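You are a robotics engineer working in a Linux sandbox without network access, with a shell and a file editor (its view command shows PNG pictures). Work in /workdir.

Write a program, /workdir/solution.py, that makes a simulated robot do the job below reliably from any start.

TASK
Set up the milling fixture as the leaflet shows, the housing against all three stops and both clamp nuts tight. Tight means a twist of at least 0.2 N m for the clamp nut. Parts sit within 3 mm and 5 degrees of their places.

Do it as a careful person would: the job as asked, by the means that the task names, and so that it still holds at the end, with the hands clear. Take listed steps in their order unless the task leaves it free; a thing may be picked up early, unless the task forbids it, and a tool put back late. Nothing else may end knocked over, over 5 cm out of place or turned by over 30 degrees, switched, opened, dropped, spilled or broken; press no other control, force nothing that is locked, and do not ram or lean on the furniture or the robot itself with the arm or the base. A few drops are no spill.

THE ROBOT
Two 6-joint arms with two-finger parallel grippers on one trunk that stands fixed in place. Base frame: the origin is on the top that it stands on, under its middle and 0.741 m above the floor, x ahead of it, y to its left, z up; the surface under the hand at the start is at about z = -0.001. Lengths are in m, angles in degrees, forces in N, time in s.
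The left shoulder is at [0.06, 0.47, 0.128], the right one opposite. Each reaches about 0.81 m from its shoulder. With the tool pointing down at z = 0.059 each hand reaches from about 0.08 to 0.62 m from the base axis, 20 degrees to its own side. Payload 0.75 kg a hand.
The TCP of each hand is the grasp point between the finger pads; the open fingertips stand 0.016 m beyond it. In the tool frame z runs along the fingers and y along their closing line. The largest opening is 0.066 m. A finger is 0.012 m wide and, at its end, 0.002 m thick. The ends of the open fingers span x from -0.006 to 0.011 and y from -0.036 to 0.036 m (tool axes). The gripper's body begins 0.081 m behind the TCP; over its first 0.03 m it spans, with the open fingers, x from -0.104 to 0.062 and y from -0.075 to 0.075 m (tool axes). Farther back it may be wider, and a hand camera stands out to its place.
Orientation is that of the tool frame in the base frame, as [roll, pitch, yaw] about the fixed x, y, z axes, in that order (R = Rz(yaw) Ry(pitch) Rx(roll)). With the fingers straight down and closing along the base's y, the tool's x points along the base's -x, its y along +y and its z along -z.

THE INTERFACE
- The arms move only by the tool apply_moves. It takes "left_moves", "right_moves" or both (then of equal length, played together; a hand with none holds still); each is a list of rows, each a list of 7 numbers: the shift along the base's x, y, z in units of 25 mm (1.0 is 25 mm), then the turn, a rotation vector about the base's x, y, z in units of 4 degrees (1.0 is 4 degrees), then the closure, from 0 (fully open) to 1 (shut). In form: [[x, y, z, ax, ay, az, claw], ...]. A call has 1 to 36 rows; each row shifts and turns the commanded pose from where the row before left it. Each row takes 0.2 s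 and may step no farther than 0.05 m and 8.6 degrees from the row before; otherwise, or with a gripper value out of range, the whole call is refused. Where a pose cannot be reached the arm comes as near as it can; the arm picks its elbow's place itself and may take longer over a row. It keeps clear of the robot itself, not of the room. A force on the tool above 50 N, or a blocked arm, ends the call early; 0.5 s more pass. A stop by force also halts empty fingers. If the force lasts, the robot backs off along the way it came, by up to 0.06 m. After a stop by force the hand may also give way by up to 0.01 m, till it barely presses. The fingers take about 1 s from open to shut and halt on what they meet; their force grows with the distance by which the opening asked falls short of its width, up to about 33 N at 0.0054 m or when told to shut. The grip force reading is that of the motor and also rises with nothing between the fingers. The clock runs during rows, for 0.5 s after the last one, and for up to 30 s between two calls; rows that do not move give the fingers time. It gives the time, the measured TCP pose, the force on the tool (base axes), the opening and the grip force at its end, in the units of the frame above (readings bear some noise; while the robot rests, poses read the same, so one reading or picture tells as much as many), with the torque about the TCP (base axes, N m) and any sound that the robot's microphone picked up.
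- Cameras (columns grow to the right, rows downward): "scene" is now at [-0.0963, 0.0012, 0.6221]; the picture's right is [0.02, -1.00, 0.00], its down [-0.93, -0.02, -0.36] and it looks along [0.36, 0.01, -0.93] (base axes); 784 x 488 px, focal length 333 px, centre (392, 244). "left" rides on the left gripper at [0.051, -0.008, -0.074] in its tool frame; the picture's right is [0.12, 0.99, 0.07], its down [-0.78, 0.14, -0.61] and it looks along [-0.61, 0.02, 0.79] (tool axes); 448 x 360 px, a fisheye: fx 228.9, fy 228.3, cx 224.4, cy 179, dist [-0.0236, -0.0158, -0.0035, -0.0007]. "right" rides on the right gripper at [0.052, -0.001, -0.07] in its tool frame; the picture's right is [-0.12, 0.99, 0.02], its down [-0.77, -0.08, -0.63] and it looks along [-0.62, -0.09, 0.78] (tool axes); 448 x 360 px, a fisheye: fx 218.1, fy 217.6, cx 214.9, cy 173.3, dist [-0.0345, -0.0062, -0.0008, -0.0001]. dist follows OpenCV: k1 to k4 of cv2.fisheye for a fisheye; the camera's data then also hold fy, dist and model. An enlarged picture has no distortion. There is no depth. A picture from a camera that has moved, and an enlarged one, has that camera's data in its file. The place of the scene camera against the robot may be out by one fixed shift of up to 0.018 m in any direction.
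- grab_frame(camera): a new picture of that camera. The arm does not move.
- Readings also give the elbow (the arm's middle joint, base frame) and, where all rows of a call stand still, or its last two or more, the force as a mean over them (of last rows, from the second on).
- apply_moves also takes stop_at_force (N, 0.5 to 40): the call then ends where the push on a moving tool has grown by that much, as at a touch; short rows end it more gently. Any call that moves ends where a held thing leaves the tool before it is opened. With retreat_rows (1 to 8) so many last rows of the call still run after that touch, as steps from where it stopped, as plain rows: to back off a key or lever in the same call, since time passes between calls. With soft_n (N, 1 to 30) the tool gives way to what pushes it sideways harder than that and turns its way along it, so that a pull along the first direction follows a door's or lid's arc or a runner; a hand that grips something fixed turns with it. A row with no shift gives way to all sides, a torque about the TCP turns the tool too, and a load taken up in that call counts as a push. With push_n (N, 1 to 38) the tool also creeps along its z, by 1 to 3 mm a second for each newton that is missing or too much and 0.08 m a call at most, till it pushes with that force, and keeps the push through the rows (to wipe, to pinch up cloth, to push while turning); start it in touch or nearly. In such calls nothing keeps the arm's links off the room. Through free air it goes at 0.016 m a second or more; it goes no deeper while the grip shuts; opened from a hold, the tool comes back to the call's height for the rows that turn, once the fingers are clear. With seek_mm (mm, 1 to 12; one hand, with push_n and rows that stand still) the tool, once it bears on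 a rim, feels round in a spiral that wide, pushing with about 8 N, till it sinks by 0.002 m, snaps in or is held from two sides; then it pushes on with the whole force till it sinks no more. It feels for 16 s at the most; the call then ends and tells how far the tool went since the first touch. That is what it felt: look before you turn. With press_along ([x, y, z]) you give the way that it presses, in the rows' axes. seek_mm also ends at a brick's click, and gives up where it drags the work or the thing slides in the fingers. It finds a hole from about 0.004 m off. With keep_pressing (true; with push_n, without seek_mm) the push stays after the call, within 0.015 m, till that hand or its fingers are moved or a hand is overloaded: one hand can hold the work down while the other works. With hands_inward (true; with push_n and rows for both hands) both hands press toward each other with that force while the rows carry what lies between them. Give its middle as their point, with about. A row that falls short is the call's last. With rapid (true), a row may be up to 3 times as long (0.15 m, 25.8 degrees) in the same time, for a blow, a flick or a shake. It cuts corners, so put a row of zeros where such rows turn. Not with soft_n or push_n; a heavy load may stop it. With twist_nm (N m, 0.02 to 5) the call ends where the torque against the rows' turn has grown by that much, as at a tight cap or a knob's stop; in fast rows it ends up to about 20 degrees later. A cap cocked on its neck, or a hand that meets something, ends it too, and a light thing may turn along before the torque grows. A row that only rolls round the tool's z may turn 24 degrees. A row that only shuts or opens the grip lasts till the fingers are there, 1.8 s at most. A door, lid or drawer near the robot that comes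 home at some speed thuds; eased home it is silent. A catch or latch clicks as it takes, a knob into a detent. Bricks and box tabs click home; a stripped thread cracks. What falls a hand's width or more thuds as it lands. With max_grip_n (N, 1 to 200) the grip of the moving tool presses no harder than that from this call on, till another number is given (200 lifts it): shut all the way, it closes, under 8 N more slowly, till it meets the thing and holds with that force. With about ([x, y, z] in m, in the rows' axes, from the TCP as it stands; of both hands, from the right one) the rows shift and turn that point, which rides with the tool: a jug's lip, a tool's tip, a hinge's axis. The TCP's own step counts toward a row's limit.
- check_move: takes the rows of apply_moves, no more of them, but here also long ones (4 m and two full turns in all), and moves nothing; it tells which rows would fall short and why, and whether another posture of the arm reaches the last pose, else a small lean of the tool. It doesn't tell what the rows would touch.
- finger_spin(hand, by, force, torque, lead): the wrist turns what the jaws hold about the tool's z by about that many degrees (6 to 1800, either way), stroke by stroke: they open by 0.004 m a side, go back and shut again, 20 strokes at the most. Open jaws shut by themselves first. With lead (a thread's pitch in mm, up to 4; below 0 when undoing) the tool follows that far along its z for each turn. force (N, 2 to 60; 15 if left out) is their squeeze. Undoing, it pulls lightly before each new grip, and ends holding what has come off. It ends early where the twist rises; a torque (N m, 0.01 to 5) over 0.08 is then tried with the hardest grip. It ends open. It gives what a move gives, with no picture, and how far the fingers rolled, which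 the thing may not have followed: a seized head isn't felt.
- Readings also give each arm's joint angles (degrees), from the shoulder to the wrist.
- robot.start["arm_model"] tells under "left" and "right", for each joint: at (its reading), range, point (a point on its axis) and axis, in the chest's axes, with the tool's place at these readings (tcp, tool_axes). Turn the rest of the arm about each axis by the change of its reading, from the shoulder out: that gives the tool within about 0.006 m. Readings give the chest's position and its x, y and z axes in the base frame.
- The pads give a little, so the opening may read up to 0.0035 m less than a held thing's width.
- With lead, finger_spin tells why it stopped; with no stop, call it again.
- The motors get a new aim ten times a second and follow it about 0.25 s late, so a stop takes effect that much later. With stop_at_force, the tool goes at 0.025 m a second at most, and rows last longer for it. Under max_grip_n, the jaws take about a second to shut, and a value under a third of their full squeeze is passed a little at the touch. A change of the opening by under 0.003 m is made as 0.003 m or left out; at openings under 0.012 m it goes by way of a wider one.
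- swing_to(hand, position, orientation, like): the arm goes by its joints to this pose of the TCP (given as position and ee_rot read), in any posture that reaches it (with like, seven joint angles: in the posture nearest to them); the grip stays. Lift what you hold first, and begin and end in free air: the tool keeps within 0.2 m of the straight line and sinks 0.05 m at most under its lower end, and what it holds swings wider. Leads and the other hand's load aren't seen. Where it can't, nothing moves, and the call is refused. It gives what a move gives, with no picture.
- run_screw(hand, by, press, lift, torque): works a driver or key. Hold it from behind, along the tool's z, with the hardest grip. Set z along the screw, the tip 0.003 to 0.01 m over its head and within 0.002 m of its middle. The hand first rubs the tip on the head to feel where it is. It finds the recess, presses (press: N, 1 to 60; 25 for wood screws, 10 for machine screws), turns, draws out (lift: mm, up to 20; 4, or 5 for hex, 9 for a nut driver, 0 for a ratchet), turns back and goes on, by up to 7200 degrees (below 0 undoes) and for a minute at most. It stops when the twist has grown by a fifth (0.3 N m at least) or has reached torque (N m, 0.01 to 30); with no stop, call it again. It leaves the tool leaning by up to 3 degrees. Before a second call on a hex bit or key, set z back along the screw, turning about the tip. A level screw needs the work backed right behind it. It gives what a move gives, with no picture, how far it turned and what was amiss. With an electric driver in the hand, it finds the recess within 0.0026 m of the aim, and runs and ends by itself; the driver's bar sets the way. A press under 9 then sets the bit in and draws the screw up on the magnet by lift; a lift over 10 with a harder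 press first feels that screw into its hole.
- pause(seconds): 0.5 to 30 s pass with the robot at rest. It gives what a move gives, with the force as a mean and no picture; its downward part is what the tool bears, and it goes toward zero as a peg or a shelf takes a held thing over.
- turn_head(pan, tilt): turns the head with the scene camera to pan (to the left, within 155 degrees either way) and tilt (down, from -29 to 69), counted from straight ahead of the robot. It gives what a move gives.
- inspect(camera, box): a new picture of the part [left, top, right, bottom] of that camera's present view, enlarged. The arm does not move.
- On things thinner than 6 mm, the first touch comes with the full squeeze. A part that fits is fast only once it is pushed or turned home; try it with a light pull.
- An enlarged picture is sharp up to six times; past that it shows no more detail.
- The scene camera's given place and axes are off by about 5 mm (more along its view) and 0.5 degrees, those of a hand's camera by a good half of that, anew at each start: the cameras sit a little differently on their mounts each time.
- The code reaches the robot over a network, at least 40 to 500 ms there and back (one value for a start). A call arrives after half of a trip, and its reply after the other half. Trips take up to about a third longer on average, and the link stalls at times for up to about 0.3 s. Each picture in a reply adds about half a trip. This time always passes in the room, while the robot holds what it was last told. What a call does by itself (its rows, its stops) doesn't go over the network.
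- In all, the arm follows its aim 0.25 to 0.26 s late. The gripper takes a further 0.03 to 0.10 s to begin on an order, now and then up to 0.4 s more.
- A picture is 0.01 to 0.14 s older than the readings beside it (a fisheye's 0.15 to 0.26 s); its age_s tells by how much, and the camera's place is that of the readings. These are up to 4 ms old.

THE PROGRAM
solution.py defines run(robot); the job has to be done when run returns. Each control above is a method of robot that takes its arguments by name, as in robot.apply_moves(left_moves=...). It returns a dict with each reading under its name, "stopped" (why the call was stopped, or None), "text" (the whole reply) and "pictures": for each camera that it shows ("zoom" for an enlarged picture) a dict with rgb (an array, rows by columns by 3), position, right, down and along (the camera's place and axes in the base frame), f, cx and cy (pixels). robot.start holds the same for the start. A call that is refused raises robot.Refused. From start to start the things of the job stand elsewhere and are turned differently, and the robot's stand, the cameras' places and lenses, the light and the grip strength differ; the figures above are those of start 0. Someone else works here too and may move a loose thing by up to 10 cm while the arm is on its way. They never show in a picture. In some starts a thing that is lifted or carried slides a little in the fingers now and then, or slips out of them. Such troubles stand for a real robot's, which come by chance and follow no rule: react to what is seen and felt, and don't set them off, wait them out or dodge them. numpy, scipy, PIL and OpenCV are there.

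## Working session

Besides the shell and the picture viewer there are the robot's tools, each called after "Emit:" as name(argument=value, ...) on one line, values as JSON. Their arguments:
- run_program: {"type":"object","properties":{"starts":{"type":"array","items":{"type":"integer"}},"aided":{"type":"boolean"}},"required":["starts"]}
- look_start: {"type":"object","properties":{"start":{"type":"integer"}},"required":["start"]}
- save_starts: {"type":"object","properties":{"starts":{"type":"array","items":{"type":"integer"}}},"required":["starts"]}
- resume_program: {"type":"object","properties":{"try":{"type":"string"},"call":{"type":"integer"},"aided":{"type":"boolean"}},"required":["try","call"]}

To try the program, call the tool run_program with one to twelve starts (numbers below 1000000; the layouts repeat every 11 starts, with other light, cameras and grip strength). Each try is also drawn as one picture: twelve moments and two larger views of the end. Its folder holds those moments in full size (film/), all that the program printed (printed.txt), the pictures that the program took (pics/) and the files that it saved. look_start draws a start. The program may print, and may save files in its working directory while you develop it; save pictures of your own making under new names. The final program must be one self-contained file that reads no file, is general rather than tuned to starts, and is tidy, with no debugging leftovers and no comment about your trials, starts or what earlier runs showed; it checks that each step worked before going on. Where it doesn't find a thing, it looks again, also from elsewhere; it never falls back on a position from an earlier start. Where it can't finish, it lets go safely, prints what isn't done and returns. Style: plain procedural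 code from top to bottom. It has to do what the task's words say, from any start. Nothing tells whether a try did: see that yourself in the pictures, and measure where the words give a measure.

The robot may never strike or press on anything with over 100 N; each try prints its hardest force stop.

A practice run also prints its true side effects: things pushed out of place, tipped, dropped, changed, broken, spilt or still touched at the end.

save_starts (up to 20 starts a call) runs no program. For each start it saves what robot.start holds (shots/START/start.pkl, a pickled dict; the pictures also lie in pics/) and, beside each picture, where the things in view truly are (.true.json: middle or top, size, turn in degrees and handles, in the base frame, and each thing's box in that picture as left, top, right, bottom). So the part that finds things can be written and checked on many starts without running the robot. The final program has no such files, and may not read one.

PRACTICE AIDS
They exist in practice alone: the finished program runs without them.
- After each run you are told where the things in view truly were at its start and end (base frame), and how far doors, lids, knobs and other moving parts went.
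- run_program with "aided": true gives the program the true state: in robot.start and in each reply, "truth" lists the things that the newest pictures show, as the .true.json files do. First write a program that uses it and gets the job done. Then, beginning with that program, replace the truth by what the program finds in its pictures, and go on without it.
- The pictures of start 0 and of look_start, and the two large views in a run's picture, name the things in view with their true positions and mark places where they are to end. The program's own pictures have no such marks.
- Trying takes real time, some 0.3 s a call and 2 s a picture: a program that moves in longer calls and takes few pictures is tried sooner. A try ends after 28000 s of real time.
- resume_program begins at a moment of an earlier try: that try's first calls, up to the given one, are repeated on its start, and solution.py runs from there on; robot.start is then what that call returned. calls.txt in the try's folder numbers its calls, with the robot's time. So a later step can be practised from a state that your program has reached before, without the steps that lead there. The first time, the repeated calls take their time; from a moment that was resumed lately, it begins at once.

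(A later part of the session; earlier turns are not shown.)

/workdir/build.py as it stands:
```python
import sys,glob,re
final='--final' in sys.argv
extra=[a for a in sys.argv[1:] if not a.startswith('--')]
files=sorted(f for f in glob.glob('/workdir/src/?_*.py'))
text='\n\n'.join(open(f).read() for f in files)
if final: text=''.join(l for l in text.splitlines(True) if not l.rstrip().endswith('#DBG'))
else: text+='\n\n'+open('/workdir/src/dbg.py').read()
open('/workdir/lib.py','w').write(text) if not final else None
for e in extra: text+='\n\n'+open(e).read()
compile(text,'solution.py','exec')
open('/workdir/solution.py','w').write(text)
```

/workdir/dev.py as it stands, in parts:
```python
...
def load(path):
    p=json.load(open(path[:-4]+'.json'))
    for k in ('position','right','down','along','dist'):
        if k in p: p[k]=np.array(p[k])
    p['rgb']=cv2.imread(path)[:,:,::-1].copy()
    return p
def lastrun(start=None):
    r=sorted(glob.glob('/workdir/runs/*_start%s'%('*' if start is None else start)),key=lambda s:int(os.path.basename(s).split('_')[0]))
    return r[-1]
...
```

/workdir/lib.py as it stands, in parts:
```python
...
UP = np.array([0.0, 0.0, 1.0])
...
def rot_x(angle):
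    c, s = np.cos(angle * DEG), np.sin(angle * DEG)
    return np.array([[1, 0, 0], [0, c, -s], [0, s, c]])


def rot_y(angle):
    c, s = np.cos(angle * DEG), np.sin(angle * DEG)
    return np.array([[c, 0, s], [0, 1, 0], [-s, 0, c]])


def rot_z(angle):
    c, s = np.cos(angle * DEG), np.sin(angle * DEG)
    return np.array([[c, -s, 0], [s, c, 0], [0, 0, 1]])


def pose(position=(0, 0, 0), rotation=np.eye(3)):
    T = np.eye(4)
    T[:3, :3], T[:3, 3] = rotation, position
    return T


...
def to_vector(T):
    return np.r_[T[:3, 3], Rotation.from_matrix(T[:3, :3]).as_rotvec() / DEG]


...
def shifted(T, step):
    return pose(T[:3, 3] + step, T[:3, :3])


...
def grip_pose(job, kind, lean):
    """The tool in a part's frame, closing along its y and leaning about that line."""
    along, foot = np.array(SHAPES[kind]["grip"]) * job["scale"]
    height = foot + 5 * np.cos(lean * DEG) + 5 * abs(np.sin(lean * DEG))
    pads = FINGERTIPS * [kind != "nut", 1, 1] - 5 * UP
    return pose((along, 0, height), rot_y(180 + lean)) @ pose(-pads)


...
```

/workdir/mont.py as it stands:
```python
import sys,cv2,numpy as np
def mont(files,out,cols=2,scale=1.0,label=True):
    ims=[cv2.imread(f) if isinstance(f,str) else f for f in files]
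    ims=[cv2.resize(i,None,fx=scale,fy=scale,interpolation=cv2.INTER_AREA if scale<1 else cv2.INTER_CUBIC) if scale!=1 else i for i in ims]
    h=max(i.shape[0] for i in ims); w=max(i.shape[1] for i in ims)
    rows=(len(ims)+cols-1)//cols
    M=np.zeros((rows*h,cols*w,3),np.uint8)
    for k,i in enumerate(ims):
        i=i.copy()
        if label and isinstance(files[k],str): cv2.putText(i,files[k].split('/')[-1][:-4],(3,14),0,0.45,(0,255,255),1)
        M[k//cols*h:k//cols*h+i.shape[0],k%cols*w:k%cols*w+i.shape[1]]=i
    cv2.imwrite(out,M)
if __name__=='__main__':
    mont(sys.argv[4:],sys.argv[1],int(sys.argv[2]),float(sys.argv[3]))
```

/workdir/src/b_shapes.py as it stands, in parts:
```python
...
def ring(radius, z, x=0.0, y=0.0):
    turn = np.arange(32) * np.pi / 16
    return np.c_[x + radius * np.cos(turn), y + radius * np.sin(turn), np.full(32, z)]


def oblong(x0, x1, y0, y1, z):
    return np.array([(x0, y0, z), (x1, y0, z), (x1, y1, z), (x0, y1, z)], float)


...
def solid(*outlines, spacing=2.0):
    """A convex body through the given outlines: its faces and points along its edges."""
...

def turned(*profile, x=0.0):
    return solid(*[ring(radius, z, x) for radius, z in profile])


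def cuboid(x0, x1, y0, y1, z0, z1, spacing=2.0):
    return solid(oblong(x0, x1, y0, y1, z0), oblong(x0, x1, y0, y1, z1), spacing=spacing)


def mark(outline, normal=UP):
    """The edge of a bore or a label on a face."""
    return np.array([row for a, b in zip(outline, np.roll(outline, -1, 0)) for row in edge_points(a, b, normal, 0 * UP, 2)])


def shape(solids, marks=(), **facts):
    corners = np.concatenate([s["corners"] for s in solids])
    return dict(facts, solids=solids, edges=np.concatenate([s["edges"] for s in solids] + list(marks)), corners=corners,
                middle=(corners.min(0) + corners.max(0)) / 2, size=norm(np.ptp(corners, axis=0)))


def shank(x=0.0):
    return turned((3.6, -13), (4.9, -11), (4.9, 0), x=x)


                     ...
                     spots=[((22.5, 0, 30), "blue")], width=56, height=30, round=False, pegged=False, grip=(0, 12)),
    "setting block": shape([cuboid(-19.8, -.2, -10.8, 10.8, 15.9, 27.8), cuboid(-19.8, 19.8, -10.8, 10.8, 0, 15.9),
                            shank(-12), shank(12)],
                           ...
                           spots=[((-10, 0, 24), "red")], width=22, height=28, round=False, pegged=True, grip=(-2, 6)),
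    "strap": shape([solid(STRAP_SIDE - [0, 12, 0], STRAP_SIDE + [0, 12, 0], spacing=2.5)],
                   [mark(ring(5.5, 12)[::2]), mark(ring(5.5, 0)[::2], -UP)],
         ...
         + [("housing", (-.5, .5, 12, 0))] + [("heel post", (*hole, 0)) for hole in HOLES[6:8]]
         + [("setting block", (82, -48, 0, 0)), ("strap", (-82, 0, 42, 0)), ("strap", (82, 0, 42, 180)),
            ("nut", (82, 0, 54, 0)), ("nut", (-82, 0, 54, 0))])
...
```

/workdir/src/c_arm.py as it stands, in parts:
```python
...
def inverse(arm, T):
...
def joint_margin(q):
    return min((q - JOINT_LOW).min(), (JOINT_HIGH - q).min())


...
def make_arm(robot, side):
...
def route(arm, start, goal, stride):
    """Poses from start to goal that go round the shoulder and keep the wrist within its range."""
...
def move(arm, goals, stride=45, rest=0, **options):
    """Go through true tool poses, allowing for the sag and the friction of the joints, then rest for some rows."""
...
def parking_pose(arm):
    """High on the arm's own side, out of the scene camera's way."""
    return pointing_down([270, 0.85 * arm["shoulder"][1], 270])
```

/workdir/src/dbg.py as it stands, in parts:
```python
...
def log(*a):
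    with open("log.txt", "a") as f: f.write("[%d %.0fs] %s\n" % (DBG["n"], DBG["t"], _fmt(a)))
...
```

```bash
cd /workdir && python3 - <<'EOF'
s=open('src/b_shapes.py').read()
a=s.index('    "setting block": shape(');b=s.index('    "strap": shape(')
s=s[:a]+'''    "setting block": shape([cuboid(-10.8, 10.8, -19.8, -.2, 15.9, 27.8), cuboid(-10.8, 10.8, -19.8, 19.8, 0, 15.9),
                            shank(-12), shank(12)], [mark(oblong(-10, 10, 1, 19, 16))],
                           spots=[((0, -10, 24), "red")], width=40, height=28, round=False, pegged=True, grip=(0, 4)),
'''+s[b:]
s=s.replace("def turned(*profile, x=0.0):\n    return solid(*[ring(radius, z, x) for","def turned(*profile, x=0.0, y=0.0):\n    return solid(*[ring(radius, z, x, y) for")
s=s.replace("def shank(x=0.0):","def shank(y=0.0):").replace("(4.9, 0), x=x)","(4.9, 0), y=y)").replace("(82, -48, 0, 0))","(82, -48, 0, -90))")
open('src/b_shapes.py','w').write(s)
EOF
cat > x4.py <<'EOF'
def run(robot):
    A=[make_arm(robot,h) for h in('left','right')]
    for a in A: move(a,[parking_pose(a)])
    rng=np.random.default_rng(int(abs(A[0]['joints'][1])*100));out=[]
    def check(a,T):
        rows=[];C=a['command'];w=route(a,C,shifted(T,UP*130),45)
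        for U in (w[len(w)//2],w[-1],T):
            turn = to_vector(pose(rotation=U[:3, :3] @ C[:3, :3].T))[3:]
            rows.append([float(v) for v in (*(U[:3, 3] - C[:3, 3]) / 25, *turn / 4, .4)]);C=U
        r=robot.check_move(**{a['side']+'_moves':rows});out.append((a['side'],T,inverse(a,T),r['text']))
    t0=time.time()
    while len(out)<500:
        a=A[rng.integers(2)]
        if len(out)%3: p=a['shoulder']*[1,1,0]+rot_z(-np.sign(a['shoulder'][1])*rng.uniform(-35,100))@[rng.uniform(115,200),0,rng.choice([14,36])]
        else: p=rot_z(np.sign(a['shoulder'][1])*rng.uniform(-20,140))@[rng.uniform(70,150),0,14]
        T=pose(p,rot_z(rng.uniform(0,360))@rot_y(180+rng.choice([0,0,0,12,-12,24,-24,36,-36])));q=inverse(a,T);q[2]-=8
        if joint_margin(q)>0: check(a,T)
    pickle.dump(out,open('out.pkl','wb'));print(time.time()-t0,robot.start['arm_model']['left']['range'])
EOF
python3 build.py x4.py
```

```text
(no output)
```

Emit:
run_program(starts=[7], aided=true)

```text
start 7: the program ran to its end; ended at 49 s after 502 calls; force stops 0; side effects: none; picture: runs/014_start7/film.png
truly, at the start (base frame, m): fixture plate middle [0.193, -0.095, 0.035], turned -90.0 degrees; rest pad middle [0.342, 0.198, 0.013], turned -14.0 degrees; rest pad middle [0.178, 0.245, 0.013], turned 45.0 degrees; rest pad middle [0.195, 0.2, 0.013], turned 0.0 degrees; stop pin middle [0.359, 0.153, 0.02], turned -19.0 degrees; stop pin middle [0.323, -0.364, 0.02], turned 107.0 degrees; stop pin middle [0.161, 0.29, 0.02], turned 120.0 degrees; heel post middle [0.325, 0.243, 0.028], turned -64.0 degrees; heel post middle [0.317, -0.411, 0.028], turned 65.0 degrees; setting block middle [0.308, -0.478, 0.021], turned 82.0 degrees; bearing housing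 middle [0.143, -0.316, 0.009], turned -63.0 degrees; strap clamp middle [-0.005, -0.21, 0.0], turned -63.0 degrees; strap clamp middle [0.185, -0.518, 0.0], turned -85.0 degrees; clamp nut middle [0.052, 0.187, 0.002], turned -54.0 degrees; clamp nut middle [0.116, 0.099, 0.002], turned -62.0 degrees; heel block middle [0.315, -0.431, 0.004], turned -98.0 degrees
truly, at the end (base frame, m): fixture plate middle [0.193, -0.095, 0.035], turned -90.0 degrees; rest pad middle [0.342, 0.198, 0.013], turned -14.0 degrees; rest pad middle [0.178, 0.245, 0.013], turned 45.0 degrees; rest pad middle [0.195, 0.2, 0.013], turned 0.0 degrees; stop pin middle [0.359, 0.153, 0.02], turned -19.0 degrees; stop pin middle [0.323, -0.364, 0.02], turned 107.0 degrees; stop pin middle [0.161, 0.29, 0.02], turned 120.0 degrees; heel post middle [0.325, 0.243, 0.028], turned -64.0 degrees; heel post middle [0.317, -0.411, 0.028], turned 65.0 degrees; setting block middle [0.308, -0.478, 0.021], turned 82.0 degrees; bearing housing middle [0.143, -0.316, 0.009], turned -63.0 degrees; strap clamp middle [-0.005, -0.21, 0.0], turned -63.0 degrees; strap clamp middle [0.185, -0.518, 0.0], turned -85.0 degrees; clamp nut middle [0.052, 0.187, 0.002], turned -54.0 degrees; clamp nut middle [0.116, 0.099, 0.002], turned -62.0 degrees; heel block middle [0.315, -0.431, 0.004], turned -98.0 degrees
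62.7114052772522 [[-175.0, 175.0], [-104.0, 70.0], [0.0, 0.0], [2.0, 178.0], [-175.0, 175.0], [-105.0, 126.0], [-175.0, 175.0]]
```

```bash
cd /workdir && cat > t7.py <<'EOF'
from dev import *
from lib import *
import re,collections
O=pickle.load(open(lastrun()+'/out.pkl','rb'))
c=collections.Counter(re.sub(r'\d+\.\d+','#',o[3])[:260] for o in O)
for k,v in c.most_common(7): print(v,k)
EOF
python3 t7.py
```

```text
202 every row is in reach
71 right hand would fall short: row 3 (row 3: the arm would meet the robot's body; short by # m and # degrees; no clear posture reaches the last pose from here)
67 left hand would fall short: row 3 (row 3: the arm would meet the robot's body; short by # m and # degrees; no clear posture reaches the last pose from here)
26 left hand would fall short: row 3 (row 3: the arm would meet the robot's body; short by # m and # degrees; no clear posture reaches the last pose from here; it does with the tool turned by [-#, #, #] degrees about the base axes)
26 left hand would fall short: row 3 (row 3: the arm would meet the robot's body; short by # m and # degrees; no clear posture reaches the last pose from here; it does with the tool turned by [#, #, #] degrees about the base axes)
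14 right hand would fall short: row 3 (row 3: the arm would meet the robot's body; short by # m and # degrees; no clear posture reaches the last pose from here; it does with the tool turned by [-#, #, #] degrees about the base axes)
13 left hand would fall short: row 3 (row 3: the arm would meet the robot's body; short by # m and # degrees; no clear posture reaches the last pose from here; it does with the tool turned by [#, #, -#] degrees about the base axes)
```

```bash
cd /workdir && cat > t7.py <<'EOF'
from dev import *
from lib import *
O=pickle.load(open('runs/014_start7/out.pkl','rb'))
W=np.full((760,1500,3),255,'u1')
job=dict(table=-500)
for side,T,q,t in O:
    ok='every row' in t;sg=1 if side=='left' else -1;p=T[:3,3]*[1,sg,1];c=(0,160,0) if ok else (0,0,255)
    if p[1]>200: f=lambda p:(int(500-(p[1]-470)*2.4)-200,int(560-(p[0]-60)*2.4))
    else: f=lambda p:(int(1250-p[1]*2.4),int(420-p[0]*2.4))
    cv2.circle(W,f(p),4,c,-1 if p[2]<20 else 1);cv2.line(W,f(p),f(p+T[:3,0]*[1,sg,1]*6),c,1)
    if abs(T[2,2])<.99: cv2.line(W,f(p),f(p-T[:3,2]*[1,sg,1]*15),(200,100,0),1)
f=lambda p:(int(500-(p[1]-470)*2.4)-200,int(560-(p[0]-60)*2.4))
cv2.rectangle(W,f((162,368)),f((-100,572)),(0,0,0),1);cv2.circle(W,f((60,470)),3,(0,0,0),2);cv2.circle(W,f((60,470)),360,(200,200,200),1);cv2.circle(W,f((185,518)),9,(255,0,255),2);cv2.circle(W,f((136,337)),9,(255,0,255),2)
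cv2.circle(W,(1250,420),120,(0,0,0),1);cv2.circle(W,(1250,420),240,(200,200,200),1)
f=lambda p:(int(1250-p[1]*2.4),int(420-p[0]*2.4))
for p in((-45,83),(-74,98),(39,124)): cv2.circle(W,f(p),9,(255,0,255),2)
cv2.imwrite('v/a.png',W)
EOF
python3 t7.py
```

```text
(no output)
```

View /workdir/v/a.png

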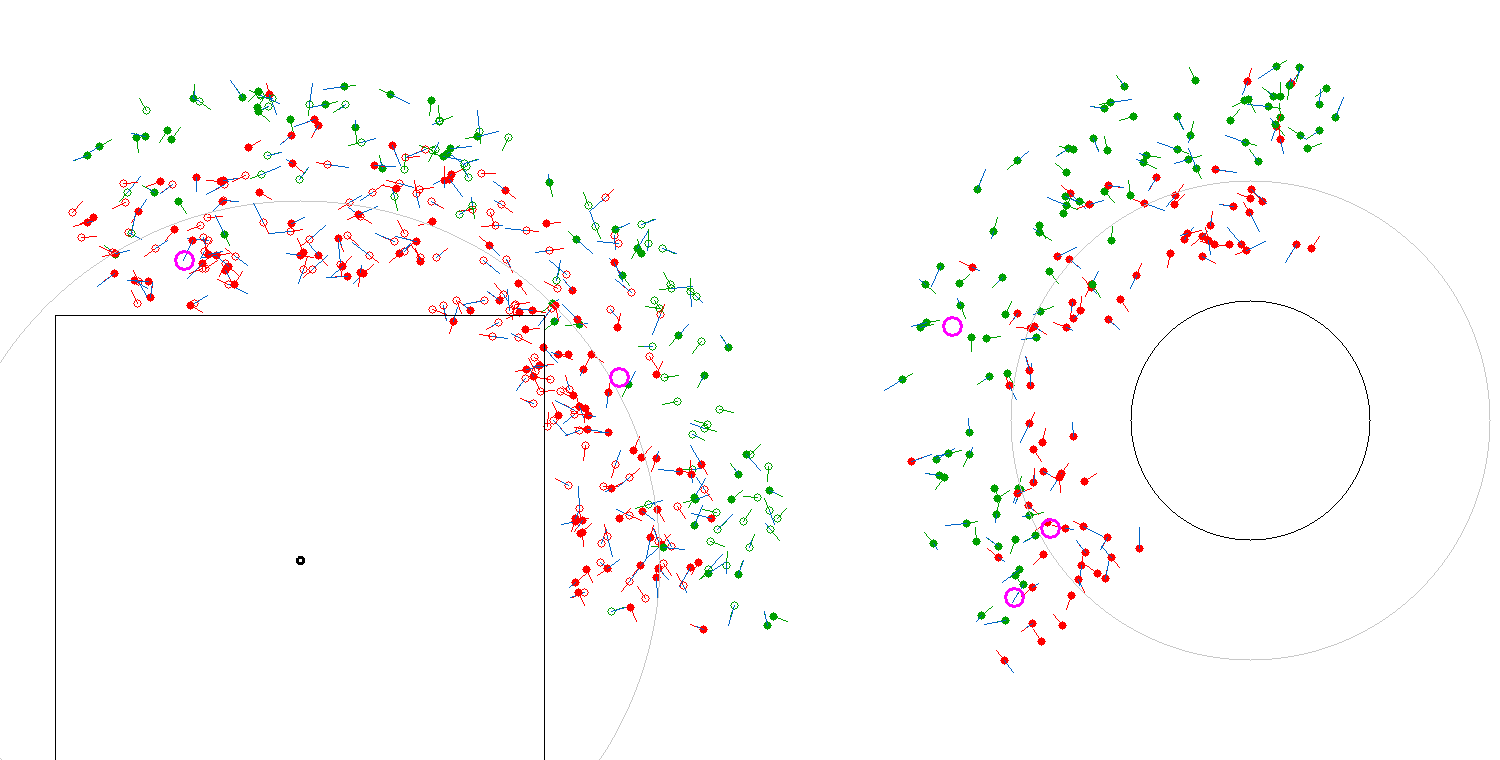

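```bash
cd /workdir && cat > x4.py <<'EOF'
def run(robot):
    A=[make_arm(robot,h) for h in('left','right')]
    for a in A: move(a,[parking_pose(a)])
    out=[];job=dict(scale=.96)
    def check(a,T,claw):
        rows=[];C=a['command'];w=route(a,C,shifted(T,UP*130),45)
        for U in (w[len(w)//2],w[-1],T):
            turn = to_vector(pose(rotation=U[:3, :3] @ C[:3, :3].T))[3:]
            rows.append([float(v) for v in (*(U[:3, 3] - C[:3, 3]) / 25, *turn / 4, claw)]);C=U
        r=robot.check_move(**{a['side']+'_moves':rows});out.append((a['side'],T,inverse(a,T),r['text']))
        return ' . ' if 'every row' in r['text'] else '%3d'%(1000*float(r['text'].split('short by ')[-1].split()[0]))
    leans=(-48,-36,-24,-12,0,12,24,36,48)
    S=pose((185,-518,-5),rot_z(-85))
    for along in(0,22,36):
        for side in(0,10,20):
            log('strap',along,side,' | '.join(' '.join(check(A[1],S@pose((along,0,6),rot_x(-side))@pose((0,0,-6))@grip_pose(job,'strap',l)@pose((7*(f>0),0,0),rot_z(f)),.45) for l in leans) for f in(0,180)))
    for name,p in(('nut',(-45,83,-5)),('rest pad',(136,337,18))):
        for l in (0,12,-12,24,-24,36,-36):
            log(name,'%3d'%l,''.join(check(A[0],pose(p,rot_z(sp))@grip_pose(job,name,l),.45) for sp in range(0,360,20)))
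    pickle.dump(out,open('out.pkl','wb'))
    robot.turn_head(pan=-50,tilt=55);robot.grab_frame(camera='scene')
EOF
python3 build.py x4.py
```

```text
(no output)
```

Emit:
run_program(starts=[7], aided=true)

```text
start 7: the program ran to its end; ended at 43 s after 418 calls; force stops 0; side effects: none; picture: runs/015_start7/film.png
truly, at the start (base frame, m): fixture plate middle [0.193, -0.095, 0.035], turned -90.0 degrees; rest pad middle [0.342, 0.198, 0.013], turned -14.0 degrees; rest pad middle [0.178, 0.245, 0.013], turned 45.0 degrees; rest pad middle [0.195, 0.2, 0.013], turned 0.0 degrees; stop pin middle [0.359, 0.153, 0.02], turned -19.0 degrees; stop pin middle [0.323, -0.364, 0.02], turned 107.0 degrees; stop pin middle [0.161, 0.29, 0.02], turned 120.0 degrees; heel post middle [0.325, 0.243, 0.028], turned -64.0 degrees; heel post middle [0.317, -0.411, 0.028], turned 65.0 degrees; setting block middle [0.308, -0.478, 0.021], turned 82.0 degrees; bearing housing middle [0.143, -0.316, 0.009], turned -63.0 degrees; strap clamp middle [-0.005, -0.21, 0.0], turned -63.0 degrees; strap clamp middle [0.185, -0.518, 0.0], turned -85.0 degrees; clamp nut middle [0.052, 0.187, 0.002], turned -54.0 degrees; clamp nut middle [0.116, 0.099, 0.002], turned -62.0 degrees; heel block middle [0.315, -0.431, 0.004], turned -98.0 degrees
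truly, at the end (base frame, m): fixture plate middle [0.193, -0.095, 0.035], turned -90.0 degrees; rest pad middle [0.342, 0.198, 0.013], turned -14.0 degrees; rest pad middle [0.195, 0.2, 0.013], turned 0.0 degrees; stop pin middle [0.359, 0.153, 0.02], turned -19.0 degrees; stop pin middle [0.323, -0.364, 0.02], turned 107.0 degrees; heel post middle [0.325, 0.243, 0.028], turned -64.0 degrees; heel post middle [0.317, -0.411, 0.028], turned 65.0 degrees; setting block middle [0.308, -0.478, 0.021], turned 82.0 degrees; bearing housing middle [0.143, -0.316, 0.009], turned -63.0 degrees; strap clamp middle [-0.005, -0.21, 0.0], turned -63.0 degrees; strap clamp middle [0.185, -0.518, 0.0], turned -85.0 degrees; clamp nut middle [0.116, 0.099, 0.002], turned -62.0 degrees; heel block middle [0.315, -0.431, 0.004], turned -98.0 degrees; pad block middle [0.178, 0.245, 0.004], turned -69.0 degrees; stop block middle [0.342, 0.198, 0.004], turned -69.0 degrees; marking blue tin middle [0.525, -0.536, 0.026], turned -87.0 degrees
```

```bash
cd /workdir && cut -c8- runs/015_start7/log.txt; cp runs/015_start7/pics/$(ls runs/015_start7/pics | grep scene.png | tail -1) v/a.png
```

```text
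strap 0 0 105  86  86  86  86  86  86  86  86 | 108  86  86  86  84  86  86  86  85
strap 0 10  80  79  79  81  81  81  81  80  80 |  80  80  80  79  79  79  80  80  79
strap 0 20  74  74  75  74  74  75  74  74  75 |  73  75  75  75  74  74  75  75  75
strap 22 0 104  86  86  86  86  85  83  83  84 | 106  86  86  86  84  83  83  83  81
strap 22 10  79  79  81  81  81  78  78  78  79 |  80  80  80  79  79  78  76  77  76
strap 22 20  72  72  74  74  74  73  70  70  71 |  70  73  73  73  74  71  69  69  71
strap 36 0  99  75  74  71  67  58  .   .   .  | 100  77  76  74  71  65  34  .   . 
strap 36 10  70  67  66  62  57  30  .   .   .  |  76  71  68  66  61  49  .   .   . 
strap 36 20  62  61  57  50  34  .   .   .   .  |  72  60  58  53  47  .   .   .   . 
nut   0  25 11109 29 .  .  .  24 26 21  6 64 60 41 16104  9 25
nut  12  15 97 28 16 .  .  .  .  22 35 95 94 75 47 18 30 34 23
nut -12  34 29 15  8 25  7 40 31 25 10 90 29 27 24 11 93 .  . 
nut  24 127 32 25 .  .  .  .  .  .  48118110 83 49 36 49 36 21
nut -24  39 47 42 56 39 58 45 34 18124 34 22 .  .  .  .  .  . 
nut  36  85 33 21 .  .  .  .  .  .  62137119 88 52 68 54 34 14
nut -36  44 66 76 74 81 66 50 31 10 77 36 21 .  .  .  .  .  . 
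rest pad   0  40 40 43 31  4 .   3 .  29 40 39 42 19 .  .  .  .  23
rest pad  12  35 39 44 38 20 15  3 18 38 42 39 36 .  .  .  .  .  . 
rest pad -12  43 40 36 18 .  .   3 .  14 34 39 41 28  9 .  .   8 34
rest pad  24  25 40 47 43 29 49  1 59 41 45 39 26 .  .  .  .  .  . 
rest pad -24  46 40 28 .  .  .   3 .  .  26 39 43 37 20 16 16 23 39
rest pad  36  .  40 49 47 38 76108 73 62 49 42 .  .  .  .  .  .  . 
rest pad -36  47 38 23 .  .  .   3 .  .  15 42 47 42 31 41 46 34 55
```

View /workdir/v/a.png

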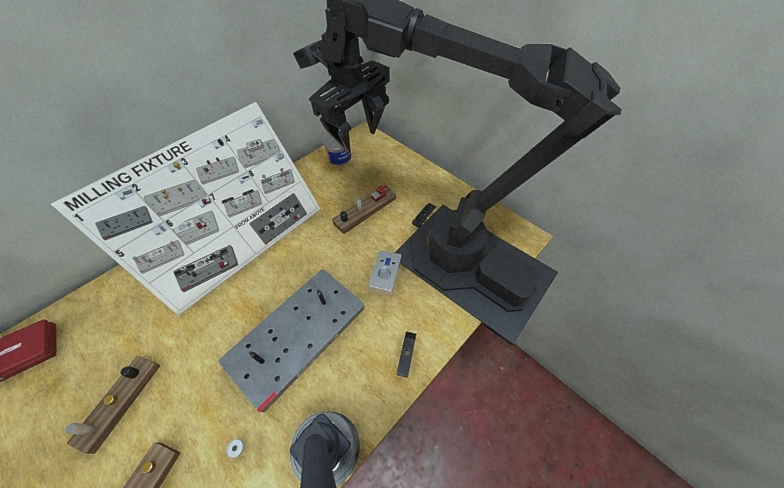

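```bash
cd /workdir && wc -l src/*.py && cat build.py
```

```text
   71 src/a_base.py
  135 src/b_shapes.py
  194 src/c_arm.py
  146 src/d_cam.py
   45 src/dbg.py
  143 src/e_match.py
   51 src/f_world.py
   76 src/g_calib.py
   98 src/h_survey.py
  115 src/i_plan.py
   77 src/j_look.py
  121 src/k_handle.py
   75 src/z_main.py
 1347 total
import sys,glob,re
final='--final' in sys.argv
extra=[a for a in sys.argv[1:] if not a.startswith('--')]
files=sorted(f for f in glob.glob('/workdir/src/?_*.py'))
text='\n\n'.join(open(f).read() for f in files)
if final: text=''.join(l for l in text.splitlines(True) if not l.rstrip().endswith('#DBG'))
else: text+='\n\n'+open('/workdir/src/dbg.py').read()
open('/workdir/lib.py','w').write(text) if not final else None
for e in extra: text+='\n\n'+open(e).read()
compile(text,'solution.py','exec')
open('/workdir/solution.py','w').write(text)
```

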